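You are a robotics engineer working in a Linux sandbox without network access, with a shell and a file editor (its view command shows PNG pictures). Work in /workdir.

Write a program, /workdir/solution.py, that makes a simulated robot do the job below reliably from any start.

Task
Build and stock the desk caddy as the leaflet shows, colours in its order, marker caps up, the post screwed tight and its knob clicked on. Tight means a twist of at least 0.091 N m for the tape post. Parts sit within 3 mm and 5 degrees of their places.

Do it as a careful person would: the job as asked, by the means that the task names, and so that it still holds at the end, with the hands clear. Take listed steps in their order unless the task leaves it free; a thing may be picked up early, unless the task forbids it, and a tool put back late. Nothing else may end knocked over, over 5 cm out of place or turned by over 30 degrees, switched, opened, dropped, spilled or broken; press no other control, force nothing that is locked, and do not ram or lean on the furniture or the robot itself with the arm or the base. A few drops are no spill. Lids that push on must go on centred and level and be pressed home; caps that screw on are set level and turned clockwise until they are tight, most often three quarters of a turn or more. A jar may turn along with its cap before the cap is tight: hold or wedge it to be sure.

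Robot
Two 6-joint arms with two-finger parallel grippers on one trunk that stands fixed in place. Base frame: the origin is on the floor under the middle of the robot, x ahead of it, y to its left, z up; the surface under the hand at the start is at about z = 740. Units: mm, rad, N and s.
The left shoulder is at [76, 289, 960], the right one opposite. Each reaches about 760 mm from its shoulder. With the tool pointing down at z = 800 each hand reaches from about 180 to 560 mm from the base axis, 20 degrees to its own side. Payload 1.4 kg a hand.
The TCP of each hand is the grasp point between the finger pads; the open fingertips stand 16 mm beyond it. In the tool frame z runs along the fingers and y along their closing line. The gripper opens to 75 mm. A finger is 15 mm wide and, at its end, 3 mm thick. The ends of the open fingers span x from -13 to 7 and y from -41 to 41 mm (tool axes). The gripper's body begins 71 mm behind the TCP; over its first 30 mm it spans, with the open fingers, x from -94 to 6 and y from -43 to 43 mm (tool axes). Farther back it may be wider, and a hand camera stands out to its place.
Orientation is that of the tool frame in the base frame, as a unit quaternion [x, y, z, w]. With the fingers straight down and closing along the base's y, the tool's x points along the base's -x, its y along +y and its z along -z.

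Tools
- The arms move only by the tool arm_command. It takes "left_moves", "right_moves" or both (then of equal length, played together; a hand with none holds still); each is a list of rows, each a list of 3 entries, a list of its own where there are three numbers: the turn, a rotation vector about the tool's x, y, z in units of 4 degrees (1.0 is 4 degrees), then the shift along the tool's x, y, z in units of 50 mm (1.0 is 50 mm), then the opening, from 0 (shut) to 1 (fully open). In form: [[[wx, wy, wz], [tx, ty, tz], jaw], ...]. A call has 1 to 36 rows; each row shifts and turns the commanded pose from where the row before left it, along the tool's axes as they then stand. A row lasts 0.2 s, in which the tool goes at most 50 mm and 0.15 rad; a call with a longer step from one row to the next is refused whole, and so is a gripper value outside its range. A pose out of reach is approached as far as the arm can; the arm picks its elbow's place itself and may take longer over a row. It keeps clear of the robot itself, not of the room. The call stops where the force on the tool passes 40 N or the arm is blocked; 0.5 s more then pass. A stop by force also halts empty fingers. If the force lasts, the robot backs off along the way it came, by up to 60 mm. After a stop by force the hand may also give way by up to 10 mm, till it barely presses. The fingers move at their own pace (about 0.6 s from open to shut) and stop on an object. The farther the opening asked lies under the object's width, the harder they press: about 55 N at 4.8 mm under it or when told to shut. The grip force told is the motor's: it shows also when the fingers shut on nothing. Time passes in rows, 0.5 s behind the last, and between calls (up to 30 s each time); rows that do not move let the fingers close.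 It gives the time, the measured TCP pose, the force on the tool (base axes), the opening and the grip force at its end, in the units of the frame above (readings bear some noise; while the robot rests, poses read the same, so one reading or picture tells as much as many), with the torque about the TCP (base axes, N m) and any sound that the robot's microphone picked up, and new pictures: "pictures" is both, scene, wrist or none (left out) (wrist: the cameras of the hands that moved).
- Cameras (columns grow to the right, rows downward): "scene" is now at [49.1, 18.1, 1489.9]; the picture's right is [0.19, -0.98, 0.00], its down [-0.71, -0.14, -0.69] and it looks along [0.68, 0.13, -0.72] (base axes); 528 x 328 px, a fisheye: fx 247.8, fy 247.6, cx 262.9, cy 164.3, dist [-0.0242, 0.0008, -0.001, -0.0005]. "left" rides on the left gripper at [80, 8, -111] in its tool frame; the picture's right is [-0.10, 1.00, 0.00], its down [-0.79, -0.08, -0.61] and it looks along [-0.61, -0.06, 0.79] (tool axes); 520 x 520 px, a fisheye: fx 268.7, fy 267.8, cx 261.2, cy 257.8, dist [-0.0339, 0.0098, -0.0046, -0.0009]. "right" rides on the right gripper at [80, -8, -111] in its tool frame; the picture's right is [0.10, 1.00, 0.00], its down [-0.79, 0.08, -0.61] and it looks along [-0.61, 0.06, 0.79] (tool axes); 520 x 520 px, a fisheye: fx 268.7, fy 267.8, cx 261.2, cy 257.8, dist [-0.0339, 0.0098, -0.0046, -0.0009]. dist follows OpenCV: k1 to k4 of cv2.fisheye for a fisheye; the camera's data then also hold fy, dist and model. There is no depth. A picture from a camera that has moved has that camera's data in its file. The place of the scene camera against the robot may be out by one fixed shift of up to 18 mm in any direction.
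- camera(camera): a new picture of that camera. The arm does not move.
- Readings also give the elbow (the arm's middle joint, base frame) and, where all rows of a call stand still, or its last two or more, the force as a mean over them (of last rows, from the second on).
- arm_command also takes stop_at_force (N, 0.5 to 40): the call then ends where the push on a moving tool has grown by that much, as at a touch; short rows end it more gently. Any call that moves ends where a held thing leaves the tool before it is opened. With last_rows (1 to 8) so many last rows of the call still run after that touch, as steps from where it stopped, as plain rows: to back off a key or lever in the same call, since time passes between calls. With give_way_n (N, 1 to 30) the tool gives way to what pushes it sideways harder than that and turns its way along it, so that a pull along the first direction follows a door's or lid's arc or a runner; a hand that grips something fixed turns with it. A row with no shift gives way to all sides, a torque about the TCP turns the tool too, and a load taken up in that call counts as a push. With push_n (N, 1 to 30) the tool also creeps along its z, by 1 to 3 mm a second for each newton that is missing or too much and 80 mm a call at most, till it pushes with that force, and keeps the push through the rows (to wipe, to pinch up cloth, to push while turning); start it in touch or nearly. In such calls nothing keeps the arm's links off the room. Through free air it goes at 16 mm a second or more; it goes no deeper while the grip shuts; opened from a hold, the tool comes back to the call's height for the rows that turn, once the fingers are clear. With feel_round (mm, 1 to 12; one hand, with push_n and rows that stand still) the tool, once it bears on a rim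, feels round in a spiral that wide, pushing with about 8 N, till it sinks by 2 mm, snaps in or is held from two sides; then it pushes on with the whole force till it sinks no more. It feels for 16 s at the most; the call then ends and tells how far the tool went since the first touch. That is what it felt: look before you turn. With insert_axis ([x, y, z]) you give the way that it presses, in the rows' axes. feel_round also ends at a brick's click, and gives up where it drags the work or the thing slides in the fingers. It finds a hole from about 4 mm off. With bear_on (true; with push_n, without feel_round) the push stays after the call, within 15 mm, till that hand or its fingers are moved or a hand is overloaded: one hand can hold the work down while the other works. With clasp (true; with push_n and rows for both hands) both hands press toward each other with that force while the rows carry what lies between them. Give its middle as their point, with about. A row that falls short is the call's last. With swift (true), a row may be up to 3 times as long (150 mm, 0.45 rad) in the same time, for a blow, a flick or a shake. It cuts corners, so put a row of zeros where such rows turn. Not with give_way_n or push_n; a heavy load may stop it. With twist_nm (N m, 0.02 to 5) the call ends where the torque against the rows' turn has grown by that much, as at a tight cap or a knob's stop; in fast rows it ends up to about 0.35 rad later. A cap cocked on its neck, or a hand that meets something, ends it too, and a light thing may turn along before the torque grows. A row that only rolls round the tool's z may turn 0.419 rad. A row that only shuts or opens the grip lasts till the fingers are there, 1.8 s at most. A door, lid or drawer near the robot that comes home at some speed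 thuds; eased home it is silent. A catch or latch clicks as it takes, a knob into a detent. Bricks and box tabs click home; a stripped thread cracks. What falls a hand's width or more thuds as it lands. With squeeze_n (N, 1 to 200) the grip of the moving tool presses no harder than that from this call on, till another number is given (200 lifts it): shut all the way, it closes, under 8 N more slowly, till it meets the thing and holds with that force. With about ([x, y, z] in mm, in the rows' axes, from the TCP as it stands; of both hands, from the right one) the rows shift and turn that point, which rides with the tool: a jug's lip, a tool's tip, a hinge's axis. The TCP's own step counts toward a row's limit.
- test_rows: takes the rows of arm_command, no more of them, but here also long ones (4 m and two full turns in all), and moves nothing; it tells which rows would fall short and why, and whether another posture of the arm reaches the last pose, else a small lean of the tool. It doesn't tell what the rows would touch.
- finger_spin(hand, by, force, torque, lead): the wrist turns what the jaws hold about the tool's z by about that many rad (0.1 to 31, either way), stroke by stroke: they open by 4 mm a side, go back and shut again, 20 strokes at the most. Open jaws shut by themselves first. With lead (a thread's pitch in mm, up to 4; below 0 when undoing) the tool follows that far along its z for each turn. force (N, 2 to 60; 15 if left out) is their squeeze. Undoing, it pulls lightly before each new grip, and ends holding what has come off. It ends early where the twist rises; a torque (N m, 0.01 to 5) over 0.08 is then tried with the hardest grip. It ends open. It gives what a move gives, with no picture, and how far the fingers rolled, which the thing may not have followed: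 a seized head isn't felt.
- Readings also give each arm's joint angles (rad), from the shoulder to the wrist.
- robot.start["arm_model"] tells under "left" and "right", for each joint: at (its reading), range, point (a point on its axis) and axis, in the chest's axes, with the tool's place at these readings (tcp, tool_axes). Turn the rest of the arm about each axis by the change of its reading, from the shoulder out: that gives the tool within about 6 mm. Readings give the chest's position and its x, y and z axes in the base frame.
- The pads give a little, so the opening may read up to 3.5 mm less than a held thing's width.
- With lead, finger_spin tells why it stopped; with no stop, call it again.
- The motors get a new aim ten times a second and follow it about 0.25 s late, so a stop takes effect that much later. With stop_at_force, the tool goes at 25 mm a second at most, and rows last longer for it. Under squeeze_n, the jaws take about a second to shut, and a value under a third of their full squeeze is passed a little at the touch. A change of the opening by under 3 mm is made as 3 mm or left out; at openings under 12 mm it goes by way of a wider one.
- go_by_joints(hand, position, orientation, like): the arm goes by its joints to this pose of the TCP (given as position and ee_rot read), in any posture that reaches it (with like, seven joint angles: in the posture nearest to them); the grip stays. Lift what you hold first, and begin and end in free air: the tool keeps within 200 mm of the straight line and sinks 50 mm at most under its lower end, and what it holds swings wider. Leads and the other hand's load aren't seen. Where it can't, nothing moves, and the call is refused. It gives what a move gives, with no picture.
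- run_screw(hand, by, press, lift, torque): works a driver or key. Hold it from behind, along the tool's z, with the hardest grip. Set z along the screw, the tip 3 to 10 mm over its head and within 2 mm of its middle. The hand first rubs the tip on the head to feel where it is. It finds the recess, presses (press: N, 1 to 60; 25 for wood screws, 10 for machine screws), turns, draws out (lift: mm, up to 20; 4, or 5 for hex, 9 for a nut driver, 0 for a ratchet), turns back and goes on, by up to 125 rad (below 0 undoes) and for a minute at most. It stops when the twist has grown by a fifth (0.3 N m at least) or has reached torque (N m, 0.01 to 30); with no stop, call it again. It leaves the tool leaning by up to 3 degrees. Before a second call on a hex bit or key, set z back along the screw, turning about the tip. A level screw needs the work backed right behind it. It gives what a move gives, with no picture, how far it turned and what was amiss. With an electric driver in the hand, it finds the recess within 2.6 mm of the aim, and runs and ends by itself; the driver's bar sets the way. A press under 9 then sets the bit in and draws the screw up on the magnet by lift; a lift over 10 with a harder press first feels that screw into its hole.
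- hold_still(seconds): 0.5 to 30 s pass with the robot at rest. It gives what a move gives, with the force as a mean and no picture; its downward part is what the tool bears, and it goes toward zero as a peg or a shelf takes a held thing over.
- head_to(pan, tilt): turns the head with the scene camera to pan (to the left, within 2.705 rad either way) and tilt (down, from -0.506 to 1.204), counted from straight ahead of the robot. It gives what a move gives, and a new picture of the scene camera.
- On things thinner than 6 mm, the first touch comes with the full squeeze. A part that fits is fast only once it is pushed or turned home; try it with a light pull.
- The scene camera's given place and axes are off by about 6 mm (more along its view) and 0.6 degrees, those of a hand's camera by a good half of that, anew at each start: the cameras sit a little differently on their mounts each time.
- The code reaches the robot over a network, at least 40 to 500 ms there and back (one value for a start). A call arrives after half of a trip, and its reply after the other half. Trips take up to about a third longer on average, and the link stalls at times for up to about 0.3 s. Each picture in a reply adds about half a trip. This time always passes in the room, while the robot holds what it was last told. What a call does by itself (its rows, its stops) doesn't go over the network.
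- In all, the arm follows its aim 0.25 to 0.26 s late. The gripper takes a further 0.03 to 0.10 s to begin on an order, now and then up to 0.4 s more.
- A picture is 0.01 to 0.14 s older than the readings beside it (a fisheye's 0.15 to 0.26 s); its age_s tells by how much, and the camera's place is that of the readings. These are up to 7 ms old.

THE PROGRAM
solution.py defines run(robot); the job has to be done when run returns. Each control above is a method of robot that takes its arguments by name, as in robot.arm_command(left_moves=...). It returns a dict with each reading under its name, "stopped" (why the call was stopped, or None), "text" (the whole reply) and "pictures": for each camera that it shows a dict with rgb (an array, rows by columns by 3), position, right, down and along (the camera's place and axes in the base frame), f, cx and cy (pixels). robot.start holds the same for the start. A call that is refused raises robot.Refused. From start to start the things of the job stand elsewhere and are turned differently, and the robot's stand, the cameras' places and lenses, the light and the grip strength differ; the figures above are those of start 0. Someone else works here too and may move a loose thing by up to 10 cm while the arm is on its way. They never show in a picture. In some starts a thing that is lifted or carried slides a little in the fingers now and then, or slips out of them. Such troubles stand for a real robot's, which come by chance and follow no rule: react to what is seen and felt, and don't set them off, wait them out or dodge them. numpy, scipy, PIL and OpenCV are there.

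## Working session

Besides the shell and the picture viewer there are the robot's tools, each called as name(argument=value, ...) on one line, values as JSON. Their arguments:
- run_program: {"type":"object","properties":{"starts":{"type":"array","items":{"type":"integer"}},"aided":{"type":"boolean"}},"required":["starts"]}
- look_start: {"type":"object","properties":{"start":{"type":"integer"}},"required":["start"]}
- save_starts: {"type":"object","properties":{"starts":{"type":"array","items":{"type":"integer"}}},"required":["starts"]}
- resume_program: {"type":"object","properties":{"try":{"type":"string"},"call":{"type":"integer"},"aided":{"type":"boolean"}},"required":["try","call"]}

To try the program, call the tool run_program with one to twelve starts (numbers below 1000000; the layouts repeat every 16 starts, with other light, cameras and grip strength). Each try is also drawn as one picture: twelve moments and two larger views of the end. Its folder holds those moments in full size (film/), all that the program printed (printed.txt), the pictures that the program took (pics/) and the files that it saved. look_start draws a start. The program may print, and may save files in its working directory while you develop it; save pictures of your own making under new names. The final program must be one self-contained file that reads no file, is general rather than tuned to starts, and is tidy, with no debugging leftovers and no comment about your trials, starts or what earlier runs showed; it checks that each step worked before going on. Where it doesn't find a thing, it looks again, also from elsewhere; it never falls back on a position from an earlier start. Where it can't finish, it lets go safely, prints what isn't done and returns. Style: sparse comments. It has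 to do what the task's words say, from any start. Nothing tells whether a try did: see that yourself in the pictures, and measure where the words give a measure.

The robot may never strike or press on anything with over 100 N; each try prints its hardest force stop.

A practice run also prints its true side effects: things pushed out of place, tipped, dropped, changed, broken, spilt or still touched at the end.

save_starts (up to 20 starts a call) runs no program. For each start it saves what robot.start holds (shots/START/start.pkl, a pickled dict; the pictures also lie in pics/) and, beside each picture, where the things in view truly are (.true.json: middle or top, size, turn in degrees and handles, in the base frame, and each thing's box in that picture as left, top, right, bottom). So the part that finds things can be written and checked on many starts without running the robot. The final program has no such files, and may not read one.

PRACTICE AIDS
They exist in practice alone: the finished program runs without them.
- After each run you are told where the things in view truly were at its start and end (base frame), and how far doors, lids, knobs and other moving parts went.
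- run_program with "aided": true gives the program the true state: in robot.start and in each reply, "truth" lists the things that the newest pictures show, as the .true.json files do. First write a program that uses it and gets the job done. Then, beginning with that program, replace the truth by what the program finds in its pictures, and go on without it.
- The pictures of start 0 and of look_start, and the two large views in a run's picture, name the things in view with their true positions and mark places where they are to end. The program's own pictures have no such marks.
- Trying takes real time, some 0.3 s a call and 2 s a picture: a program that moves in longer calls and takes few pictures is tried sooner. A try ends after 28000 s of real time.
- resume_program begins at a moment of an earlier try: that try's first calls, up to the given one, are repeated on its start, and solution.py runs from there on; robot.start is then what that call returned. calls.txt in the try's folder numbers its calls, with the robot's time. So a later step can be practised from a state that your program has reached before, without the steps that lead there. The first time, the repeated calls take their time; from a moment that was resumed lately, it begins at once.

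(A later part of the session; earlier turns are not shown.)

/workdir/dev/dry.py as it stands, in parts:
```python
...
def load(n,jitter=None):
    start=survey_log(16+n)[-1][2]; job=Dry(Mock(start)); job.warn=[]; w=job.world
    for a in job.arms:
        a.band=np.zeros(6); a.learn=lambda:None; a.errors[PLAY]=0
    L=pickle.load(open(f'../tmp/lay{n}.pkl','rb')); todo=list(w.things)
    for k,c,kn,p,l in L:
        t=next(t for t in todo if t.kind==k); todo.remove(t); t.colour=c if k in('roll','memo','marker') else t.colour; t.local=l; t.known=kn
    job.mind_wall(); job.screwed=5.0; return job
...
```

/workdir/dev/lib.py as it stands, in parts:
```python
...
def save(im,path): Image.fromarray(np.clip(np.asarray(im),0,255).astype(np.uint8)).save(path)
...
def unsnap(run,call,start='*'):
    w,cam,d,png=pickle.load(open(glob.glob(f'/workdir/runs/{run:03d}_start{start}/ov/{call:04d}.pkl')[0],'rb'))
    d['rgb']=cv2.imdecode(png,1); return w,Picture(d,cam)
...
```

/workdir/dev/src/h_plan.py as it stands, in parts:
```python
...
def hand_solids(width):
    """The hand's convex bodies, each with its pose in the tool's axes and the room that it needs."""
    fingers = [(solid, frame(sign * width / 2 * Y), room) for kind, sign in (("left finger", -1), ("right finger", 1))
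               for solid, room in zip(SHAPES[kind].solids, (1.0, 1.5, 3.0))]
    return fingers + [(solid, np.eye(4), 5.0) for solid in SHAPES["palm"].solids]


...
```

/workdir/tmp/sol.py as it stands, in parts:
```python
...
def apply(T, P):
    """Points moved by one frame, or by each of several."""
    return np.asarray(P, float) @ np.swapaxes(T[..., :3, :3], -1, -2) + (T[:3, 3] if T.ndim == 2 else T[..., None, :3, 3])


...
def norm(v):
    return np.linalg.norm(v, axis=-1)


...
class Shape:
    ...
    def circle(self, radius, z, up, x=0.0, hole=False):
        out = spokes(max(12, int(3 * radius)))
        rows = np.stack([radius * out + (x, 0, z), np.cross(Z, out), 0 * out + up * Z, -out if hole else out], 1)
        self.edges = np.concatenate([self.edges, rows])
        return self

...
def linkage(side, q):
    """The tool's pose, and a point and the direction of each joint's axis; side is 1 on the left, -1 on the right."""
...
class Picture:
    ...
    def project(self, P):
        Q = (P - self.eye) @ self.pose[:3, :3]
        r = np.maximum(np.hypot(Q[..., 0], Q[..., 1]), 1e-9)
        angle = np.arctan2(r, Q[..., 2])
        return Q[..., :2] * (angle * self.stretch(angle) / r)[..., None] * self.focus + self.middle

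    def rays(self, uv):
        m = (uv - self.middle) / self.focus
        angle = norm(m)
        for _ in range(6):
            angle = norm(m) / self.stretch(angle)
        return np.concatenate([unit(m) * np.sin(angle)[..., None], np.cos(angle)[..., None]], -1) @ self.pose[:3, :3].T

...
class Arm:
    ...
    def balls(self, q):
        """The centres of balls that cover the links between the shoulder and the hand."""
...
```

```bash
cd /workdir/dev; cat src/d_picture.py src/e_world.py
```

```text
# ---------------------------------------------------------------- pictures

# Each colour from its palest to its deepest tint, as log(red / green) and log(blue / green), and its log brightness.
COLOURS = {
    "table": ((0.12, -0.10), (0.30, -0.32), (4.2, 5.1)), "wood": ((0.04, -0.22), (0.22, -0.44), (5.1, 5.6)),
    "grey": ((-0.05, 0.04), (0.02, -0.04), (4.4, 5.5)), "cream": ((0.0, 0.0), (0.06, -0.12), (4.5, 5.6)),
    "white": ((-0.03, 0.02), (0.04, -0.07), (5.15, 5.6)), "black": ((0.0, 0.0), (0.12, -0.12), (2.0, 4.2)),
    "teal": ((-0.16, -0.04), (-0.55, -0.12), (3.8, 5.6)), "blue": ((-0.18, 0.14), (-0.6, 0.5), (3.8, 5.5)),
    "green": ((-0.18, -0.38), (-0.45, -0.9), (3.8, 5.5)), "red": ((0.55, -0.1), (1.25, -0.1), (4.0, 5.5)),
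    "purple": ((0.1, 0.14), (0.33, 0.5), (4.0, 5.6)), "orange": ((0.17, -0.38), (0.7, -1.15), (4.3, 5.6)),
    "yellow": ((0.02, -0.5), (0.25, -1.5), (4.2, 5.6)), "pink": ((0.2, 0.12), (0.6, 0.03), (4.3, 5.6)),
}


@cache
def colour_chances(colour):
    """How likely each entry of a table of all pixel values is to show a colour, or one of several."""
    if isinstance(colour, tuple):
        return np.max([colour_chances(c) for c in colour], 0)
    levels = np.log(((np.arange(40) + 0.5) / 2.5) ** 2 + 8)
    r, g, b = (a.ravel() for a in np.meshgrid(levels, levels, levels, indexing="ij"))
    tint, light = np.c_[r - g, b - g], np.max([r, g, b], 0)

    def chance(pale, deep, lights):
        way = np.subtract(deep, pale)
        nearest = pale + np.clip((tint - pale) @ way / (way @ way), 0, 1)[:, None] * way
        off = norm(tint - nearest) / (0.04 + 0.07 * norm(nearest))
        return np.exp(-0.5 * (off ** 2 + ((light - np.clip(light, *lights)) / 0.16) ** 2))
    own = chance(*COLOURS[colour])
    return (own / (own + 0.05 + chance(*COLOURS["table"]))).astype(np.float32)


class Picture:
    """One fisheye picture; its camera is a body whose pose is being estimated."""

    def __init__(self, data, camera):
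        self.camera, self.rgb = camera, np.asarray(data["rgb"])
        self.focus = np.array([data["f"], data.get("fy", data["f"])])
        self.middle = np.array([data["cx"], data["cy"]])
        self.distortion = np.array(data.get("dist", np.zeros(4)), float)
        self.smooth = cv2.GaussianBlur(self.rgb.astype(np.float32), (0, 0), 0.6)
        self.size, self.arms = np.array(self.rgb.shape[1::-1]), []
        self.aim()

    def aim(self, pose=None):
        self.pose = self.camera.pose() if pose is None else pose
        self.eye = self.pose[:3, 3]

    def stretch(self, angle):
        t = np.minimum(angle * angle, 1.7)
        k = self.distortion
        return 1 + t * (k[0] + t * (k[1] + t * (k[2] + t * k[3])))

    def project(self, P):
        Q = (P - self.eye) @ self.pose[:3, :3]
        r = np.maximum(np.hypot(Q[..., 0], Q[..., 1]), 1e-9)
        angle = np.arctan2(r, Q[..., 2])
        return Q[..., :2] * (angle * self.stretch(angle) / r)[..., None] * self.focus + self.middle

    def rays(self, uv):
        m = (uv - self.middle) / self.focus
        angle = norm(m)
        for _ in range(6):
            angle = norm(m) / self.stretch(angle)
        return np.concatenate([unit(m) * np.sin(angle)[..., None], np.cos(angle)[..., None]], -1) @ self.pose[:3, :3].T

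    def flow(self, P):
        """Pixels of points, and how they shift with a small motion of the points about the origin."""
        uv = self.project(P)
        G = np.stack([self.project(P + 0.01 * e) - uv for e in (X, Y, Z)], -1) / 0.01
        return uv, np.concatenate([G, np.cross(P[:, None], G)], -1)

    def covers(self, uv):
        return np.all((uv > 4) & (uv < self.size - 5), -1) & (norm(uv - self.middle) < 262)

    def index(self, uv):
        u, v = np.moveaxis(np.clip(uv + 0.5, 0, self.size - 1).astype(np.int32), -1, 0)
        return v, u

    @cached_property
    def ridges(self):
        """For eight directions, how well each pixel looks like an edge across that direction."""
        image = cv2.GaussianBlur(np.log(self.smooth + 20), (0, 0), 0.9)
        gx, gy = cv2.Sobel(image, -1, 1, 0, scale=1 / 8), cv2.Sobel(image, -1, 0, 1, scale=1 / 8)
        xx, xy, yy = (cv2.transform(a * b, np.ones((1, 3))) for a, b in ((gx, gx), (gx, gy), (gy, gy)))
        strength = [np.minimum(np.sqrt(np.abs(c * c * xx + 2 * c * s * xy + s * s * yy)) / 0.14, 1)
                    for c, s, _ in spokes(16)[:8].astype(np.float32)]
        return np.array([cv2.GaussianBlur(strength[i] - strength[i - 4], (0, 0), 0.9) for i in range(8)])

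    @cached_property
    def palette(self):
        """Each pixel's place in the table of all pixel values."""
        r, g, b = np.moveaxis(np.minimum(np.sqrt(self.smooth) * 2.5, 39).astype(np.int32), -1, 0)
        return (r * 40 + g) * 40 + b

    @cached_property
    def darkness(self):
        """How much darker each pixel is than its surroundings, from 0 to 1."""
        light = self.smooth.max(-1)
        return np.clip(np.log((cv2.medianBlur(light.astype(np.uint8), 51) + 8.0) / (light + 8)) / 0.4 - 0.35, 0, 0.75)

    def chances(self, colour, pixels=np.s_[:]):
        chances = colour_chances(colour)[self.palette[pixels]]
        return np.maximum(chances, self.darkness[pixels]) if "black" in colour else chances

    def likeness(self, colour, uv):
        return self.chances(colour, self.index(uv))

    def colour_at(self, uv):
        return self.smooth[self.index(uv)]

    def ridge_at(self, uv, normals):
        sector = np.round(np.arctan2(normals[..., 1], normals[..., 0]) * 8 / np.pi).astype(int) % 8
        return self.ridges[(sector,) + self.index(uv)]

    def edges_near(self, uv, normals, reach):
        """For each point the offset of the best edge along its normal, less the bloom of its bright side, and a weight."""
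        steps = np.arange(-np.ceil(reach.max()) - 1, np.ceil(reach.max()) + 1.01, 0.5)
        across = 0
        for aside in (-1, 0, 1):
            at = (uv[:, None] + steps[:, None] * normals[:, None] + aside * (normals[:, None, ::-1] * (1, -1))).astype(np.float32)
            across = across + cv2.remap(self.smooth, at[..., 0], at[..., 1], cv2.INTER_LINEAR, borderMode=cv2.BORDER_REPLICATE) / 3
        slope = norm(across[:, 2:] - across[:, :-2])
        contrast = slope[:, 1:-1] / (across[:, 2:-2].mean(-1) + 25)
        peak = (slope[:, 1:-1] >= slope[:, :-2]) & (slope[:, 1:-1] > slope[:, 2:]) & (np.abs(steps[2:-2]) <= reach[:, None])
        merit = peak * np.minimum(contrast, 0.25) * np.exp(-0.5 * (steps[2:-2] / (0.6 * reach[:, None])) ** 2)
        i, j = np.arange(len(uv)), merit.argmax(1)
        a, b, c = slope[i, j], slope[i, j + 1], slope[i, j + 2]
        weight = np.clip((contrast[i, j] - 0.03) / 0.1, 0, 1) * peak[i, j]
        before, after = (across[i, np.clip(j + 2 + k, 0, len(steps) - 1)].mean(-1) for k in (-3, 3))
        bloom = 0.8 * (before - after) / (before + after + 20)
        return (steps[j + 2] + 0.25 * (a - c) / np.minimum(a - 2 * b + c, -1e-6) - bloom) * (weight > 0), weight
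# ---------------------------------------------------------------- the estimate of all poses


def loose(xy, z, tilt, yaw):
    """The spread of a pose, in mm and degrees."""
    return np.array([xy, xy, z, tilt * DEG, tilt * DEG, yaw * DEG])


Match = namedtuple("Match", "edges colour share count fits")
SWELL = 0.25  # by how many pixels a whole outline may look too fat or too thin


class Body:
    """Something with a pose relative to its parent (the room, if there is none)."""

    def __init__(self, world, kind, colour=None, parent=None, local=None, spread=None):
        self.world, self.kind, self.colour = world, kind, colour
        self.parent, self.local = parent, np.eye(4) if local is None else local
        self.at = None if spread is None else world.enrol(self, spread)
        self.known, self.misses, self.match = local is not None, 0, None

    def __str__(self):
        return f"{self.colour} {self.kind}" if self.kind in ("roll", "memo", "marker") else self.kind

    @property
    def shape(self):
        return SHAPES[self.kind]

    def pose(self):
        return self.local if self.parent is None else self.parent.pose() @ self.local

    def centre(self):
        return apply(self.pose(), self.shape.centre)

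    def lowest(self):
        return apply(self.pose(), self.shape.points)[:, 2].min()

    def jacobian(self):
        """How the body moves about the origin with each figure of the estimate."""
        J = np.zeros((6, len(self.world.covariance))) if self.parent is None else self.parent.jacobian()
        if self.at is not None:
            J[:, self.at] += adjoint(frame(self.pose()[:3, 3], None if self.parent is None else self.parent.pose()[:3, :3]))
        return J

    def nudge(self, d):
        self.local = frame(self.local[:3, 3] + d[:3], rot(d[3:], 1.0) @ self.local[:3, :3])

    def put(self, parent, local, spread):
        self.parent, self.local, self.known, self.misses = parent, local, True, 0
        self.world.forget(self.at, 0.0, spread)

    def loosen(self, spread, about=None):
        """Allows for a motion against the parent, about the body's origin or about a point in the parent's axes."""
        root = adjoint(frame(np.zeros(3) if about is None else about - self.local[:3, 3])) * spread
        self.world.covariance[self.at, self.at] += root @ root.T
        return root @ root.T

    def root(self):
        return self.parent.root() if isinstance(self.parent, Body) else self

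    def family(self):
        return [self] + [b for child in self.world.things if child.parent is self for b in child.family()]


class Outline:
    """The edges and colour spots of a body that one picture should show."""

    def __init__(self, body, picture, pose=None):
        self.body, pose = body, body.pose() if pose is None else pose
        eye = apply(inverse(pose), picture.eye)
        stride = max(1, int(norm(eye - body.shape.centre) / 300))
        self.points, self.directions, self.outward = body.shape.contour(eye)[::stride].swapaxes(0, 1)
        self.spots = body.shape.facing_spots(eye)

    def measure(self, picture, pose=None):
        pose = self.body.pose() if pose is None else pose
        W = apply(pose, self.points)
        self.uv, self.flow = picture.flow(W)
        along = picture.project(W + 0.5 * self.directions @ pose[:3, :3].T) - self.uv
        self.normals = unit(along)[:, ::-1] * (-1, 1)
        self.length = np.minimum(2.5 * norm(along), 1)
        self.rows = np.einsum("ni,nij->nj", self.normals, self.flow)
        self.swell = (unit(self.rows[:, :3]) * unit(self.outward @ pose[:3, :3].T)).sum(1)
        self.spot_uv, self.spot_flow = picture.flow(apply(pose, self.spots))
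        return self

    def judge(self, picture, least):
        self.measure(picture)
        offsets, weights = picture.edges_near(self.uv, self.normals, np.full(len(self.uv), 2.0))
        edges = np.average((np.abs(offsets) < 0.9) & (weights > 0.25), weights=self.length + 1e-6)
        colour = picture.likeness(self.body.colour, self.spot_uv).mean() if len(self.spots) >= 3 else 0.5
        return Match(edges, colour, self.share, len(self.points), edges + 0.25 * colour > least)


def climb(views, covariance, rng):
    """The small motion, within a spread, that best lays outlines on their pictures; and how well edges and colours agree."""
    values, vectors = np.linalg.eigh(covariance)
    root, lines = vectors * np.sqrt(np.maximum(values, 0)), []
    for picture, outlines in views:
        uv, flow, normals = (np.concatenate([getattr(o, name) for o in outlines]) for name in ("uv", "flow", "normals"))
        some = rng.permutation(len(uv))[:260 // len(views)]
        lines.append((picture, uv[some], flow[some] @ root, normals[some]))
    spots = [(picture, o.body.colour, o.spot_uv, o.spot_flow @ root) for picture, outlines in views for o in outlines if len(o.spots)]
    count, flow = sum(len(s[2]) for s in spots) + 1e-9, np.concatenate([line[2] for line in lines])

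    def evidence(z):
        def moved(uv, flow):
            return uv + (z @ flow.reshape(-1, 6).T).reshape(len(z), -1, 2)
        edges = sum(picture.ridge_at(moved(uv, f), normals).sum(1) for picture, uv, f, normals in lines)
        colour = sum(picture.likeness(c, moved(uv, f)).sum(1) for picture, c, uv, f in spots)
        return edges / len(flow), np.zeros(len(z)) + colour / count

    def merit(z):
        return np.dot((1, 0.4), evidence(z)) - 0.003 * (z * z).sum(1)

    gains, axes = np.linalg.eigh(np.einsum("nij,nik->jk", flow, flow) / len(flow))
    pixels = np.sqrt(np.maximum(gains, 1e-9))
    z = 1.3 * rng.normal(size=(int(np.clip(30 * np.prod(1 + pixels / 2), 100, 6000)), 6))
    z[0] = 0
    z = z[np.argsort(-merit(z))[:4 + len(z) // 250]]
    for step in np.geomspace(2.5, 0.35, 14):
        tries = z[:, None] + (rng.normal(size=(len(z), 14, 6)) * np.minimum(step / pixels, 0.5) * 0.7) @ axes.T
        tries[:, 0] = z
        merits = merit(tries.reshape(-1, 6)).reshape(len(z), -1)
        z = tries[np.arange(len(z)), merits.argmax(1)]
    z = z[merits.max(1).argmax()]
    return (root @ z, *np.ravel(evidence(z[None])))


class World:
    """A Kalman filter over the errors of the arms and cameras and the poses of all things, fed by edges."""

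    def __init__(self):
        self.covariance, self.members = np.zeros((0, 0)), []
        self.things, self.arms, self.back_wall = [], [], np.inf
        self.rng = np.random.default_rng(0)

    def enrol(self, member, spread):
        at = slice(len(self.covariance), len(self.covariance) + len(spread))
        self.covariance = block_diag(self.covariance, np.diag(np.square(spread)))
        self.members.append(member)
        return at

    def forget(self, at, kept, spread):
        self.covariance[at] *= np.reshape(kept, (-1, 1))
        self.covariance[:, at] *= kept
        self.covariance[at, at] += np.diag(np.square(spread))

    def shift(self, change):
        for member in self.members:
            member.nudge(change[member.at])

    def add(self, kind, colour, parent=None, local=None, spread=loose(1, 1, 1, 1)):
        self.things.append(Body(self, kind, colour, parent, local, spread))
        return self.things[-1]

    def present(self):
        return [thing for thing in self.things if thing.known and thing.root().known]

    def blockers(self, picture, without=()):
        """All convex bodies that can hide something: their owner, the body, its pose and a margin."""
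        out = [(thing, solid, pose, 0.4) for thing in self.present() if thing not in without
               for pose in [thing.pose()] for solid in thing.shape.solids]
        return out + picture.arms

    def visible(self, picture, W, owners, blockers):
        seen = picture.covers(picture.project(W))
        sight, distance = unit(W - picture.eye), norm(W - picture.eye)
        for owner, solid, pose, grow in blockers:
            to = apply(pose, solid.centre) - picture.eye
            reach = solid.radius + 2 * grow
            cone = np.sqrt(to @ to - reach ** 2) if to @ to > reach ** 2 else -np.inf
            near = np.flatnonzero(seen & (sight @ to > cone) & (distance > norm(to) - reach))
            if len(near):
                back = inverse(pose)
                margin = np.where(owners[near] == id(owner), -0.3, grow)[:, None]
                seen[near] &= ~solid.hides(apply(back, picture.eye), apply(back, W[near]), margin)
        return seen

    def outlines(self, picture, bodies, blockers=None):
        """What should be seen of some bodies."""
        outlines = [Outline(body, picture) for body in bodies]
        if not outlines:
            return []
        sets = [apply(o.body.pose(), np.r_[o.points, o.spots]) for o in outlines]
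        owners = np.concatenate([np.full(len(P), id(o.body)) for P, o in zip(sets, outlines)])
        seen = self.visible(picture, np.concatenate(sets), owners, self.blockers(picture) if blockers is None else blockers)
        for o, keep in zip(outlines, np.split(seen, np.cumsum([len(P) for P in sets]))):
            n = len(o.points)
            o.share = keep[:n].sum() / max(n, 1)
            o.points, o.directions, o.outward, o.spots = o.points[keep[:n]], o.directions[keep[:n]], o.outward[keep[:n]], o.spots[keep[n:]]
        return [o.measure(picture) for o in outlines if len(o.points) >= 6]

    def relative(self, picture, outlines):
        camera = picture.camera.jacobian()
        return np.concatenate([o.body.jacobian() - camera for o in outlines])

    def blur(self, outlines, reference):
        """How many pixels each outline may be off against a camera or another body."""
        J = reference.jacobian()
        S = [o.body.jacobian() - J for o in outlines]
        return np.array([np.sqrt(abs(np.mean(((o.rows @ (s @ self.covariance @ s.T)) * o.rows).sum(1)))) for o, s in zip(outlines, S)])

    def rough_fit(self, picture, outlines):
        """Lays outlines on the picture as one rigid group with the first; returns the change of the estimate."""
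        S = self.relative(picture, outlines[:1])
        spread = S @ self.covariance @ S.T
        move = climb([(picture, outlines)], spread, self.rng)[0]
        change = self.covariance @ S.T @ np.linalg.lstsq(spread, move, rcond=1e-14)[0]
        self.shift(change)
        picture.aim()
        return change

    def fine_fit(self, picture, outlines, change, reaches):
        """Fits outlines to their nearest edges; returns the change of the estimate and its new covariance."""
        S = self.relative(picture, outlines)
        cross = self.covariance @ S.T
        about = [adjoint(frame(apply(o.body.pose(), o.points.mean(0)))) * np.r_[[1] * 3, [0.5 / o.body.shape.radius] * 3]
                 * norm(o.body.centre() - picture.eye) / 2000 for o in outlines]
        slack = block_diag(*[a @ a.T for a in about])
        total = S @ cross + slack
        splits = np.cumsum([len(o.points) for o in outlines])[:-1]
        for reach in reaches:
            uv, normals = np.concatenate([o.measure(picture).uv for o in outlines]), np.concatenate([o.normals for o in outlines])
            found = picture.edges_near(uv, normals, np.full(len(uv), reach))
            offsets, weights = (np.split(a, splits) for a in found)
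            step = np.zeros((len(outlines), 6))
            for _ in range(3):
                A, b = [], []
                for o, d, w, s in zip(outlines, offsets, weights, step):
                    w = 3.0 * w * o.length / (1 + ((d - o.rows @ s) / (0.3 * reach)) ** 2) ** 2
                    weighted = o.rows.T * w - np.outer(o.rows.T @ (w * o.swell), w * o.swell) / (w @ o.swell ** 2 + SWELL ** -2)
                    A.append(weighted @ o.rows)
                    b.append(weighted @ d)
                A = block_diag(*A)
                gain = np.linalg.inv(np.eye(len(A)) + A @ total)
                pull = gain @ (np.concatenate(b) + A @ S @ change)
                step = (total @ pull - S @ change).reshape(-1, 6)
            self.shift(cross @ pull - change)
            change = cross @ pull
            picture.aim()
        covariance = self.covariance - cross @ gain @ A @ cross.T
        return change, (covariance + covariance.T) / 2

    def fit(self, picture, outlines, rough, least=0.48):
        """Takes in what a picture tells of those outlines that it bears out."""
        bodies, change = [o.body for o in outlines], np.zeros(len(self.covariance))
        if rough:
            change = self.rough_fit(picture, outlines)
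            outlines = self.outlines(picture, bodies)
        good, reaches = outlines, (3.5, 2.5, 2, 2)
        while good:
            change, covariance = self.fine_fit(picture, good, change, reaches)
            for o in outlines:
                o.body.match = o.judge(picture, least)
            kept = [o for o in good if o.body.match.fits]
            if len(kept) == len(good):
                self.covariance = covariance
                return True
            good, reaches = kept, (2.5, 2)
        self.shift(-change)
        picture.aim()
        return False

    def look(self, picture):
        """Updates the estimate from a picture; each thing's match then tells how well it was seen there."""
        fingers = [finger for arm in self.arms if arm.camera is picture.camera and not arm.held and arm.width > 25 for finger in arm.fingers]
        for body in self.things + fingers:
            body.match = None
        picture.arms = [entry for arm in self.arms for entry in arm.blockers(picture)]
        waiting = self.present() + fingers
        outlines = self.outlines(picture, waiting)
        while outlines:
            blur = self.blur(outlines, picture.camera)
            first = np.argmax([np.sqrt(len(o.points)) / max(b, 1) for o, b in zip(outlines, blur)])
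            outlines.insert(0, outlines.pop(first))
            carrier = outlines[0].body.root().parent
            close = self.blur(outlines, outlines[0].body) < (2.5 if blur[first] > 1.2 else 1.2)
            group = [o for o, near in zip(outlines, close) if near and o.body.root().parent is carrier]
            self.fit(picture, group, blur[first] > 1.2)
            waiting = [o.body for o in outlines if o not in group]
            outlines = self.outlines(picture, waiting)

    def seek(self, picture, body, spread, about=None):
        """Looks for a body in a wider spread, which is taken back if it is not there either."""
        added = body.loosen(spread, about)
        outlines = self.outlines(picture, [part for part in body.family() if part.known])
        if not (outlines and self.fit(picture, outlines, True, 0.68)):
            self.covariance[body.at, body.at] -= added
```

```bash
cd /workdir/dev; cat src/a_geom.py | sed -n 95,272p; cat src/b_parts.py
```

```text
def angle_between(a, b):
    return np.arccos(np.clip(unit(a) @ unit(b), -1, 1))


def corners(lo, hi):
    return np.array(list(product(*zip(lo, hi))), float)


def grid(*axes):
    return np.array(list(product(*axes)), float)


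def rectangle(lo, hi):
    return [(lo[0], lo[1]), (hi[0], lo[1]), (hi[0], hi[1]), (lo[0], hi[1])]


def spokes(n):
    a = np.arange(n) * 2 * np.pi / n
    return np.c_[np.cos(a), np.sin(a), 0 * a]


def rod(a, b, radius):
    """Points round the two ends of a cylinder."""
    u = unit(np.cross(np.subtract(b, a), (0.3, 0.5, 0.8)))
    rim = radius * spokes(10)[:, :2] @ [u, unit(np.cross(np.subtract(b, a), u))]
    return np.r_[a + rim, b + rim]


class Solid:
    """A convex body."""

    def __init__(self, points):
        hull = ConvexHull(points)
        self.points = np.asarray(points, float)[hull.vertices]
        self.facets = hull.points[hull.simplices]
        planes = np.unique(hull.equations.round(4), axis=0)
        self.normals, self.offsets = planes[:, :3], planes[:, 3]
        self.centre = (self.points.min(0) + self.points.max(0)) / 2
        self.radius = norm(self.points - self.centre).max()

    def distance(self, P):
        """A lower bound of the distance of points, negative inside."""
        return (P @ self.normals.T + self.offsets).max(-1)

    def hides(self, eye, P, grow):
        a = self.normals @ eye + self.offsets - grow
        d = (P - eye) @ self.normals.T
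        t = -a / np.where(np.abs(d) < 1e-9, 1e-9, d)
        enter = np.where(d < 0, t, 0).max(-1)
        leave = np.where(d >= 0, t, 1).min(-1)
        return enter < np.minimum(leave, 1)

    def skin(self, step):
        """Points all over the surface, about a step apart."""
        P = [self.points]
        for facet in self.facets:
            n = int(norm(facet - np.roll(facet, 1, 0)).max() / step * 2) + 1
            w = np.argwhere(np.add.outer(range(n + 1), range(n + 1)) <= n) / n
            P.append(facet[0] + w @ (facet[1:] - facet[0]))
        P = np.concatenate(P)
        first = np.unique(np.round(P / step), axis=0, return_index=True)[1]
        return P[np.union1d(first, np.arange(len(self.points)))]

    @cached_property
    def coat(self):
        return self.skin(9.0)


SUMMED = np.array([(1, 0, 0, 0), (0, 1, 0, 0), (0, 0, 1, 1)])


class Shape:
    """A part as its sharp edges, its curved faces, spots of its colour and the convex bodies that fill it."""

    def __init__(self):
        self.edges, self.creases = np.zeros((2, 0, 4, 3))
        self.curved = np.zeros((0, 4))
        self.spots = np.zeros((0, 2, 3))
        self.solids = []

    def line(self, a, b, n1, n2, step=2.5):
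        a, b = np.asarray(a, float), np.asarray(b, float)
        n = max(1, int(norm(b - a) / step))
        rows = np.tile(np.array([a, unit(b - a), n1, n2], float), (n, 1, 1))
        rows[:, 0] += np.outer((np.arange(n) + 0.5) / n, b - a)
        self.edges = np.concatenate([self.edges, rows])
        return self

    def prism(self, outline, lo, hi, axes=(X, Y, Z), hole=False):
        """Edges of a counter-clockwise outline in the first two axes, drawn out along the third."""
        u, v, w = axes
        P = np.array([a * u + b * v for a, b in outline])
        out = [np.cross(unit(b - a), np.cross(u, v)) for a, b in zip(P, np.roll(P, -1, 0))]
        for i, (a, b) in enumerate(zip(P, np.roll(P, -1, 0))):
            self.line(a + hi * w, b + hi * w, w, -out[i] if hole else out[i])
            if not hole:
                self.line(a + lo * w, b + lo * w, -w, out[i])
                if out[i] @ out[i - 1] < 0.8:
                    self.line(a + lo * w, a + hi * w, out[i], out[i - 1])
        return self

    def fill(self, points):
        self.solids.append(Solid(points))
        return self

    def box(self, lo, hi):
        return self.prism(rectangle(lo, hi), lo[2], hi[2]).fill(corners(lo, hi))

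    def circle(self, radius, z, up, x=0.0, hole=False):
        out = spokes(max(12, int(3 * radius)))
        rows = np.stack([radius * out + (x, 0, z), np.cross(Z, out), 0 * out + up * Z, -out if hole else out], 1)
        self.edges = np.concatenate([self.edges, rows])
        return self

    def lathe(self, profile, x=0.0):
        """A convex round body from its rising profile of radius and height."""
        profile = np.array(profile, float)
        slopes = np.divide(*np.diff(profile, axis=0).T)
        for a, b, slope in zip(profile, profile[1:], slopes):
            n = max(1, int(norm(b - a) / 2.2))
            self.curved = np.r_[self.curved, [(x, *(a + t * (b - a)), slope) for t in (np.arange(n) + 0.5) / n]]
        for (r, z), below, above in zip(profile[1:], slopes, slopes[1:]):
            out = spokes(int(3 * r))
            self.creases = np.r_[self.creases, np.stack([r * out + (x, 0, z), np.cross(Z, out), out - below * Z, out - above * Z], 1)]
        return self.fill(np.concatenate([r * spokes(16) + (x, 0, z) for r, z in profile]))

    def cylinder(self, radius, lo, hi):
        return self.lathe([(radius, lo), (radius, hi)]).circle(radius, lo, -1).circle(radius, hi, 1)

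    def paint(self, P, normals):
        self.spots = np.concatenate([self.spots, np.stack([P, 0 * P + normals], 1)])
        return self

    def silhouette(self, eye):
        """Points where the round faces turn away from an eye, each with the directions along and out of the outline."""
        facing = np.einsum("nkj,nj->nk", self.creases[:, 2:], eye - self.creases[:, 0])
        x, r, z, slope = self.curved.T
        cosine = (r + slope * (eye[2] - z)) / np.hypot(eye[0] - x, eye[1])
        rows = [SUMMED @ self.creases[facing.prod(1) < 0]]
        for side in (-1, 1):
            angle = np.arctan2(eye[1], eye[0] - x) + side * np.arccos(np.clip(cosine, -1, 1))
            out = np.c_[np.cos(angle), np.sin(angle), 0 * x]
            rows.append(np.stack([r[:, None] * out + np.c_[x, 0 * x, z], unit(slope[:, None] * out + Z), out], 1)[np.abs(cosine) < 1])
        return np.concatenate(rows)

    def contour(self, eye):
        """The same for all outlines that face an eye."""
        facing = np.einsum("nkj,nj->nk", self.edges[:, 2:], unit(eye - self.edges[:, 0]))
        return np.r_[SUMMED @ self.edges[facing.max(1) > 0.03], self.silhouette(eye)]

    def upper_edges(self, up):
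        """Short stretches of the outlines that show from all sides above."""
        sharp = self.edges[(self.edges[:, 2:] @ up).max(1) > 0.6, :2]
        return np.cumsum(sharp if len(sharp) > 20 or len(self.curved) < 6 else np.r_[sharp, self.silhouette(1e4 * up + X)[:, :2]], 1)

    def facing_spots(self, eye):
        return self.spots[(unit(eye - self.spots[:, 0]) * self.spots[:, 1]).sum(1) > 0.25, 0]

    @cached_property
    def points(self):
        return np.concatenate([solid.points for solid in self.solids])

    @cached_property
    def skin(self):
        return np.concatenate([solid.skin(6.0) for solid in self.solids])

    @cached_property
    def centre(self):
        return (self.points.min(0) + self.points.max(0)) / 2

    @cached_property
    def radius(self):
        return norm(self.points - self.centre).max()

    @cached_property
    def step(self):
        return np.clip(self.radius / 16, 3.5, 10)
# ---------------------------------------------------------------- parts

TABLE = 740.0
BASE_TOP, GROOVE_FLOOR, GROOVE_X, GROOVE_Y, STUD_X = 13.5, 7.5, -37.3, 25.0, 106.5
WALL_TOP, SLOTS = 56.8, (-81.7, -52.6, -23.6, 81.7)
HOLES = (-32.0, 0.0, 32.0)
RACK_FLOOR, LONG_RACK, CROSS_RACK, MARKER_RACK = 4.0, (-21, 21), (-57, -19, 19, 57), (-46, 0, 46)
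POST_RADIUS, POST_LENGTH, POST_FOOT, KNOB_RADIUS = 13.2, 67.0, 1.8, 18.6
ROLL_HEIGHT, MARKER_RADIUS = 15.0, 6.45
LEAFLET_SIZE, LEAFLET_LEAN, LEAFLET_DEPTH = (427.0, 304.0), 29.5 * DEG, 192.0
PALETTES = {"roll": ("black", "orange", "purple", "white"), "memo": ("pink", "yellow"), "marker": ("blue", "green", "red")}
# Where the leaflet's panels draw the parts of a kind, in the order of their places on the caddy.
DRAWN = {
    "roll": [[(-21.8, 131.7), (-21.8, 146.7), (79.8, 135.3), (79.8, 150)]],
    "memo": [[(18.8, 66.3), (26.8, 64.7)], [(116.8, 46.3), (127.2, 46.3)]],
    "marker": [[(-64.5, 62.3), (-55.8, 61.3), (-47.2, 59.7)], [(36.8, 69.7), (46.5, 68), (55.5, 66)]],
}
UPRIGHT = (X, Z, -Y)
FULL_OPENING = 75.0
CAMERA_SOLIDS = [Solid(corners((70, -22, -134), (104, 22, -99))), Solid(rod((-15, 0, -116), (85, 0, -116), 12))]


def base_shape():
    shape = Shape().box((-141, -48, 0), (141, 48, BASE_TOP))
    for y in (-GROOVE_Y, GROOVE_Y):
        shape.prism(rectangle((GROOVE_X - 94.1, y - 3.1), (GROOVE_X + 94.1, y + 3.1)), 0, BASE_TOP, hole=True)
    shape.lathe([(3, BASE_TOP), (3, 23), (0.8, 26)], STUD_X)
    return shape.paint(grid(np.linspace(-132, 132, 12), (-40, -10, 10, 40), [BASE_TOP]), Z)


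def long_wall_shape():
    outline, top = [(-93.5, 0), (93.5, 0), (93.5, WALL_TOP)], WALL_TOP
    for x in SLOTS[::-1]:
        outline += [(x + 4.5, top), (x + 3, top - 1.5), (x + 3, 31.6), (x - 3, 31.6), (x - 3, top - 1.5), (x - 4.5, top)]
    shape = Shape().prism(outline + [(-93.5, top)], -2.5, 2.5, UPRIGHT).fill(corners((-93.5, -2.5, 0), (93.5, 2.5, 31.6)))
    for a, b in zip((-96.5,) + SLOTS, SLOTS + (96.5,)):
        shape.fill(corners((a + 3, -2.5, 30), (b - 3, 2.5, top)))
    for side in (-1, 1):
        shape.paint(grid((-88, -67, -38, -8, 15, 40, 67, 88), [2.5 * side], (22, 45)), side * Y)
    return shape.paint(grid((-67, -38, -8, 15, 40, 67), [0], [top]), Z)


def cross_wall_shape():
    arch = [(39 * np.cos(a), 51.4 + 14.4 * np.sin(a)) for a in np.linspace(0, np.pi, 19)]
    outline = [(-39, 0)]
    for x in (-GROOVE_Y, GROOVE_Y):
        outline += [(x - 3.05, 0), (x - 3.05, 26), (x + 3.05, 26), (x + 3.05, 0)]
    shape = Shape().prism(outline + [(39, 0)] + arch, -2.5, 2.5, UPRIGHT)
    shape.fill([(x, y, z) for x, z in arch[::2] + [(-39, 26), (39, 26)] for y in (-2.5, 2.5)])
    for a, b in ((-39, -28.05), (-21.95, 21.95), (28.05, 39)):
        shape.fill(corners((a, -2.5, 0), (b, 2.5, 28)))
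    for side in (-1, 1):
        shape.paint(grid((-30, -10, 10, 30), [2.5 * side], (36, 52)), side * Y)
    return shape.paint(np.array([(x, 0, z) for x, z in arch[5:14:2]]), Z)


def rack_shape(x, y, z, grooves=(), reach=0.0):
    shape = Shape().box((-x, -y, 0), (x, y, z))
    for at in grooves:
        shape.prism(rectangle((-reach, at - 3), (reach, at + 3)), 0, z, hole=True)
    top = np.r_[grid(np.linspace(5 - x, x - 5, 6), (5 - y, y - 5), [z]), grid((5 - x, x - 5), np.linspace(5 - y, y - 5, 5), [z])]
    return shape.paint(top, Z)


def plate_shape():
    shape = Shape().box((-49.5, -27.7, 6.3), (49.5, 27.7, 16)).fill(corners((-46, -20, 0), (46, 20, 7)))
    for x in HOLES:
        shape.circle(7.2, 16, 1, x, hole=True)
    return shape.paint(np.r_[grid((-43, -21, 0, 21, 43), (-21, 21), [16]), grid((-16, 16), [0], [16])], Z)


def post_shape():
    r, h = POST_RADIUS, POST_LENGTH
    shape = Shape().lathe([(r - 0.5, POST_FOOT), (r, POST_FOOT + 0.5), (r, h - 3), (r - 2.3, h)]).fill(rod(0 * Z, 3 * Z, 6))
    shape.circle(r - 0.5, POST_FOOT, -1).circle(r - 2.3, h, 1)
    shape.lathe([(3.9, h), (3.9, h + 9), (2.9, h + 10.2)]).circle(2.9, h + 10.2, 1)
    for z in (8, 24, 40, 54):
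        shape.paint(r * spokes(10) + z * Z, spokes(10))
    return shape


def knob_shape():
    r = KNOB_RADIUS
    shape = Shape().lathe([(r - 0.4, 0), (r, 0.8), (r, 10.5), (14.9, 17.4), (5.9, 19.6)])
    shape.circle(r - 0.4, 0, -1).circle(4.1, 0, -1, hole=True).circle(14.9, 17.4, 1)
    return shape.paint(9 * spokes(8) + 19 * Z, Z).paint(11 * spokes(8), -Z).paint(r * spokes(8) + 6 * Z, spokes(8))


def roll_shape():
    shape = Shape().cylinder(21, 0, ROLL_HEIGHT).circle(14.4, ROLL_HEIGHT, 1, hole=True)
    return shape.paint(18.8 * spokes(16) + ROLL_HEIGHT * Z, Z).paint(21 * spokes(16) + 7.5 * Z, spokes(16))


def memo_shape():
    shape = Shape().box((-10.35, -20.8, 0), (10.35, 20.8, 77.8)).paint(grid((-5, 5), (-15, 0, 15), [77.8]), Z)
    for side in (-1, 1):
        shape.paint(grid([10.35 * side], (-14, 14), (10, 40, 68)), side * X)
        shape.paint(grid([0], [20.8 * side], (10, 40, 68)), side * Y)
    return shape


def marker_shape():
    r = MARKER_RADIUS
    shape = Shape().lathe([(r - 0.8, 0), (r, 1), (r, 119.3), (r - 1, 122.3)]).circle(r - 0.8, 0, -1).circle(r - 1, 122.3, 1)
    for z in (44.3, 76.6, 83.3):
        shape.circle(r, z, 0)
    for z in (52, 68, 92, 102, 112):
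        shape.paint(r * spokes(10) + z * Z, spokes(10))
    return shape


def leaflet_shape():
    (w, h), (across, up, out) = LEAFLET_SIZE, LEAFLET_PLANE[:3, :3].T
    shape = Shape().prism(rectangle((-w / 2, 0), (w / 2, h)), -0.1, 0, (across, up, out))
    shape.fill(apply(LEAFLET_PLANE, corners((-w / 2, 0, -4), (w / 2, h, 0)))).fill(corners((2, -w / 2, 0), (LEAFLET_DEPTH, w / 2, 3)))
    shape.fill(np.r_[apply(LEAFLET_PLANE, grid((-w / 3, w / 3), (0, h), [-2])), grid([LEAFLET_DEPTH], (-w / 3, w / 3), [0])])
    return shape.paint(apply(LEAFLET_PLANE, grid(np.linspace(5 - w / 2, w / 2 - 5, 9), np.linspace(5, h - 5, 6), [0])), out)


def finger_shape(side):
    """One finger of the shut hand, in the tool's axes."""
    inner, outer = [(5.3, 0, 16), (7, 0, -2), (6.4, 3.4, -53)], [(6.2, 2.7, 16), (6.2, 7.6, -11.4), (6.5, 22.7, -48.6)]
    back = [(-3.2, 0, 16), (-15.4, 0, 3.3), (-37.3, 1.5, -21.2)]
    inner, outer, back = (np.array(P, float) * (1, side, 1) for P in (inner, outer, back))
    shape = Shape()
    for P, normal in ((outer, side * Y), (back, -side * Y), (inner, -side * Y)):
        for a, b in zip(P, P[1:]):
            shape.line(a, b, normal, normal if P is back else X)
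    shape.line(inner[0], outer[0], X, X, 1.0)
    shape.fill(np.r_[inner[:2], outer[:2], back[:2], np.array([(-3.2, 2.7, 16), (7, 0, -11), (-28, 0, -11), (-28, 6, -11)]) * (1, side, 1)])
    root = [(7, 0, -2), (6.2, 7.6, -11.4), (-28, 0, -11), (-28, 6, -11), (6.5, 4, -60), (6.5, 25, -60), (6.5, 22.7, -48.6), (-70, 4, -60),
            (-62, 25, -60), (-60, 3, -47), (-60, 12, -47)]
    shape.fill(np.array(root) * (1, side, 1))
    return shape.fill(corners((-96, 3 * side, -72), (5, 26 * side, -55)))


def palm_shape():
    shape = Shape().fill(corners((-96, -44, -84), (7, 44, -61))).fill(rod((-44, 0, -80), (-44, 0, -200), 32))
    shape.solids += CAMERA_SOLIDS
    return shape.fill(corners((-96, -18, -104), (-70, 18, -80)))


LEAFLET_PLANE = frame(R=rot(Y, LEAFLET_LEAN) @ np.array([-Y, Z, -X]).T)
SHAPES = {
    "base": base_shape(), "long wall": long_wall_shape(), "cross wall": cross_wall_shape(), "plate": plate_shape(),
    "post": post_shape(), "knob": knob_shape(), "roll": roll_shape(), "memo": memo_shape(), "marker": marker_shape(),
    "long rack": rack_shape(103, 38, 15.3, LONG_RACK, 94), "cross rack": rack_shape(48.2, 74.2, 15, CROSS_RACK, 39.5),
    "marker rack": rack_shape(69.5, 21.8, 34.3),
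    "leaflet": leaflet_shape(), "left finger": finger_shape(-1), "right finger": finger_shape(1), "palm": palm_shape(),
}


def resting(kind, up, period):
    """The pose of a part that rests on the table at the origin with one of its axes up, and the turns to try."""
    shape = SHAPES[kind]
    R = np.eye(3) if up[2] > 0.5 else rot(X, np.pi) if up[2] < -0.5 else rot(np.cross(up, Z), np.pi / 2)
    place = -R @ shape.centre * (1, 1, 0) + (TABLE - (shape.points @ R[2]).min()) * Z
    return frame(place, R), np.arange(0, period + 1e-6, (6 if shape.radius > 80 else 12) * DEG)


USUAL_RESTS = {
    "leaflet": [(frame((0, 0, TABLE)), np.arange(-30, 31, 5) * DEG)], "base": [resting("base", Z, 2 * np.pi)],
    "post": [resting("post", X, 2 * np.pi), resting("post", Z, 0)], "knob": [resting("knob", Z, 0)], "roll": [resting("roll", Z, 0)],
    **{kind: [resting(kind, Z, np.pi)] for kind in ("long rack", "cross rack", "marker rack", "plate", "memo")},
}
OTHER_RESTS = {
    "long wall": [resting("long wall", Y, 2 * np.pi), resting("long wall", Z, np.pi)],
    "cross wall": [resting("cross wall", Y, 2 * np.pi), resting("cross wall", Z, np.pi)],
    "plate": [resting("plate", -Z, np.pi), resting("plate", Y, 2 * np.pi)], "marker": [resting("marker", X, 2 * np.pi)],
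    "knob": [resting("knob", X, 2 * np.pi), resting("knob", -Z, 0)],
    "roll": [resting("roll", X, np.pi)], "memo": [resting("memo", up, np.pi) for up in (X, Y)],
}
```

```bash
cd /workdir/dev; export OMP_NUM_THREADS=1; ls ../runs/040_start74/ov | grep pkl | head -5; cat > _t.py <<'E'
from lib import *
w,p=unsnap(40,653,74)
print(p.pose)
im=cv2.resize(p.rgb,None,fx=2,fy=2,interpolation=cv2.INTER_CUBIC)
def line(a,b,c):
    P=np.linspace(a,b,200)
    for u in (p.project(P)+.5)*2-.5: cv2.circle(im,(int(round(u[0])),int(round(u[1]))),0,c,-1)
for z,c in((860,(255,0,0)),):
    line((165,-430,z),(165,430,z),c); line((165,430,z),(-100,430,z),c); line((165,-430,z),(-100,-430,z),c)
save(im,'../tmp/a.png')
w2,q=unsnap(40,659,74)
print(q.pose)
# deck edge in wrist picture: rotated by 180
g=q.rgb.astype(float)
pts=[]
for (x,y) in ((100,590),(250,607),(520,618),(800,612),(950,602)):
    uv=np.array([(1039-x+.5)/2-.5,(1039-y+.5)/2-.5]); r=q.rays(uv)
    print([np.round(q.eye+r*(z-q.eye[2])/r[2],1) for z in (840,860,880)])
E
python _t.py
```

```text
0005.pkl
0008.pkl
0011.pkl
0014.pkl
0017.pkl
[[   0.     -0.87    0.5    33.62]
 [  -1.     -0.     -0.      2.27]
 [   0.     -0.5    -0.87 1473.22]
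 [   0.      0.      0.      1.  ]]
[[ -0.03   0.8    0.6  113.75]
 [  1.     0.02   0.02  98.01]
 [  0.     0.6   -0.8  954.13]
 [  0.     0.     0.     1.  ]]
[array([170.3, 229.8, 840. ]), array([160.4, 206.7, 860. ]), array([150.5, 183.6, 880. ])]
[array([170.5, 169.8, 840. ]), array([160.6, 157.2, 860. ]), array([150.6, 144.6, 880. ])]
[array([171.8,  99.1, 840. ]), array([161.7,  98.9, 860. ]), array([151.5,  98.7, 880. ])]
[array([172.8,  25.3, 840. ]), array([162.4,  38.1, 860. ]), array([152.1,  50.8, 880. ])]
[array([172.9, -35.6, 840. ]), array([162.5, -12.1, 860. ]), array([152.1,  11.3, 880. ])]
```

View /workdir/tmp/a.png

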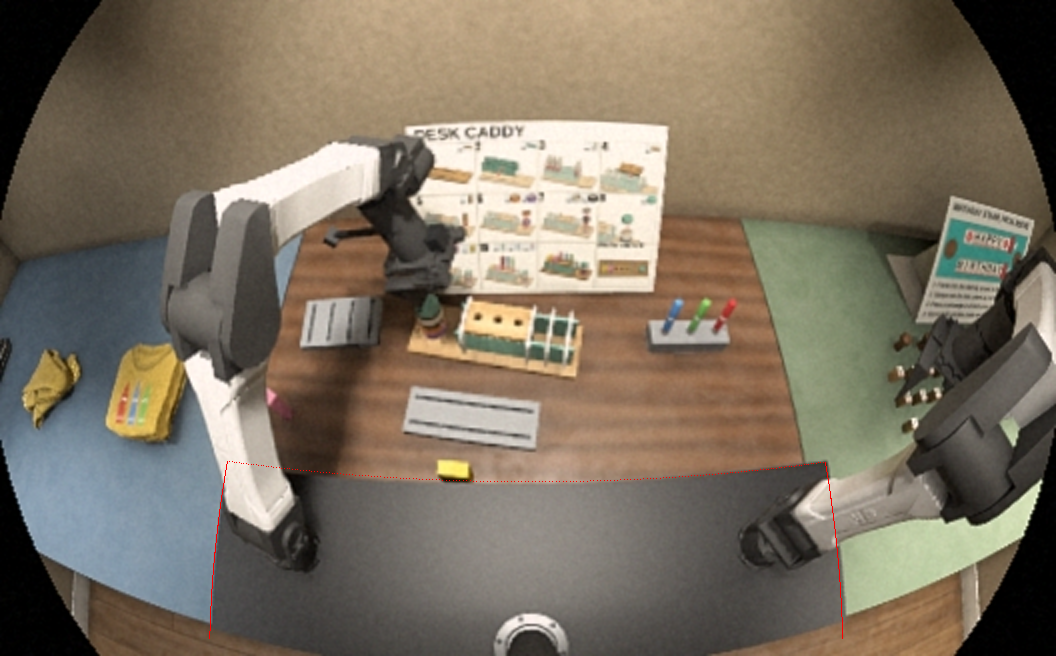

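```bash
cd /workdir/dev; export OMP_NUM_THREADS=1; cat > _t.py <<'E'
from lib import *
w,p=unsnap(40,653,74)
for (x,y) in ((531,613),(494,650),(568,650),(531,629),(506,652),(556,652)):
    r=p.rays(np.array([(x+.5)/2-.5,(y+.5)/2-.5])); print(np.round(p.eye+r*(858-p.eye[2])/r[2],1))
import pickle
rec=[]
with open('../runs/040_start74/stiff.pkl','rb') as f:
    while True:
        try: rec.append(pickle.load(f))
        except EOFError: break
arm=w.arms[1]
for c,tool,side,cmd,q,F,T,_,st in rec:
    if side==-1 and c in (658,659,661,663,664,666,669,689,690,691,692,697,700):
        Tt,P,_=linkage(side,q); B=arm.balls(q)
        hand=np.concatenate([apply(Tt@l,s.points) for s,l,_ in hand_solids(60)])
        i=np.argmin(norm(hand[:,:2]-(-40,0))); j=np.argmin(norm(B[:,:2]-(-40,0)))
        print(c,tool,'q',q,'cmd',cmd,'tcp',Tt[:3,3].round(),'F',F,'\n    nearest hand',hand[i].round(),'ball',j,B[j].round(), 'cam',apply(Tt,(80,-8,-111)).round())
E
python _t.py
```

```text
[ -2.7  -5.5 858. ]
[-51.1  38.1 858. ]
[-51.4 -49.2 858. ]
[-23.3  -5.5 858. ]
[-53.3  23.9 858. ]
[-53.6 -35.  858. ]
658 arm_command q [1.2  0.7  1.4  0.99 1.61 1.31] cmd [1.21 0.71 1.39 0.98 1.61 1.32] tcp [183. 117. 849.] F [-0.7, -4.2, 0.7] 
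    nearest hand [ 70. 102. 976.] ball 10 [ 153.  -97. 1211.] cam [ 97. 114. 955.]
659 arm_command q [1.2  0.7  1.4  0.99 1.61 1.31] cmd [1.21 0.71 1.39 0.98 1.61 1.32] tcp [183. 117. 849.] F [-1.2, -4.6, -0.4] 
    nearest hand [ 70. 102. 976.] ball 10 [ 153.  -97. 1211.] cam [ 97. 114. 955.]
661 arm_command q [1.2  0.68 1.37 1.04 1.61 1.31] cmd [1.2  0.66 1.35 1.06 1.61 1.31] tcp [184. 115. 864.] F [0.4, 0.0, -2.8] 
    nearest hand [ 71. 100. 992.] ball 9 [ 168.  -64. 1193.] cam [ 98. 112. 971.]
663 go_by_joints q [1.2  0.68 1.38 1.04 1.61 1.31] cmd [1.2  0.66 1.35 1.06 1.61 1.31] tcp [184. 114. 864.] F [-1.5, -1.9, -0.4] 
    nearest hand [ 71. 100. 992.] ball 9 [ 168.  -64. 1193.] cam [ 98. 112. 970.]
664 arm_command q [1.7  0.39 1.56 1.09 2.14 1.49] cmd [1.88 0.29 1.78 0.95 2.33 1.57] tcp [ 62.  94. 930.] F [0.6, 4.6, 0.8] 
    nearest hand [ -62.   43. 1004.] ball 6 [  32.   22. 1177.] cam [-61.  59. 980.]
666 arm_command q [1.7  0.37 1.52 1.15 2.14 1.49] cmd [1.7  0.37 1.5  1.16 2.13 1.49] tcp [ 63.  92. 951.] F [1.8, 0.4, -1.5] 
    nearest hand [ -61.   41. 1024.] ball 6 [  33.   17. 1194.] cam [ -60.   57. 1000.]
669 arm_command q [1.7  0.37 1.52 1.15 2.14 1.49] cmd [1.88 0.29 1.78 0.95 2.33 1.57] tcp [ 63.  92. 950.] F [0.8, -0.2, -0.4] 
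    nearest hand [ -61.   41. 1024.] ball 6 [  33.   17. 1194.] cam [ -60.   57. 1000.]
689 arm_command q [1.7  0.36 1.48 1.2  2.14 1.49] cmd [1.88 0.29 1.78 0.95 2.33 1.57] tcp [ 63.  91. 964.] F [-0.6, 0.1, -0.5] 
    nearest hand [ -61.   39. 1037.] ball 6 [  33.   15. 1205.] cam [ -60.   55. 1013.]
691 go_by_joints q [1.7  0.36 1.48 1.2  2.14 1.49] cmd [1.7  0.36 1.48 1.2  2.14 1.49] tcp [ 63.  91. 964.] F [0.3, -3.0, -1.7] 
    nearest hand [ -61.   39. 1037.] ball 6 [  33.   15. 1205.] cam [ -60.   55. 1013.]
692 arm_command q [1.67 0.36 1.49 1.15 2.09 1.42] cmd [ 0.74  0.13  2.04  0.77  0.93 -1.25] tcp [ 65.  95. 961.] F [-2.9, 4.1, 0.2] 
    nearest hand [ -53.   39. 1039.] ball 6 [  42.   15. 1204.] cam [ -54.   55. 1015.]
697 arm_command q [1.65 0.35 1.48 1.13 2.05 1.38] cmd [ 0.74  0.13  2.04  0.77  0.93 -1.25] tcp [ 67. 100. 962.] F [-3.4, 3.6, -0.3] 
    nearest hand [ -48.   41. 1044.] ball 6 [  48.   15. 1206.] cam [ -50.   57. 1020.]
700 go_by_joints q [1.64 0.35 1.42 1.18 2.05 1.37] cmd [1.65 0.35 1.4  1.2  2.05 1.38] tcp [ 69. 102. 980.] F [-0.9, 1.3, -0.2] 
    nearest hand [ -46.   42. 1061.] ball 6 [  50.   14. 1220.] cam [ -48.   59. 1037.]
```

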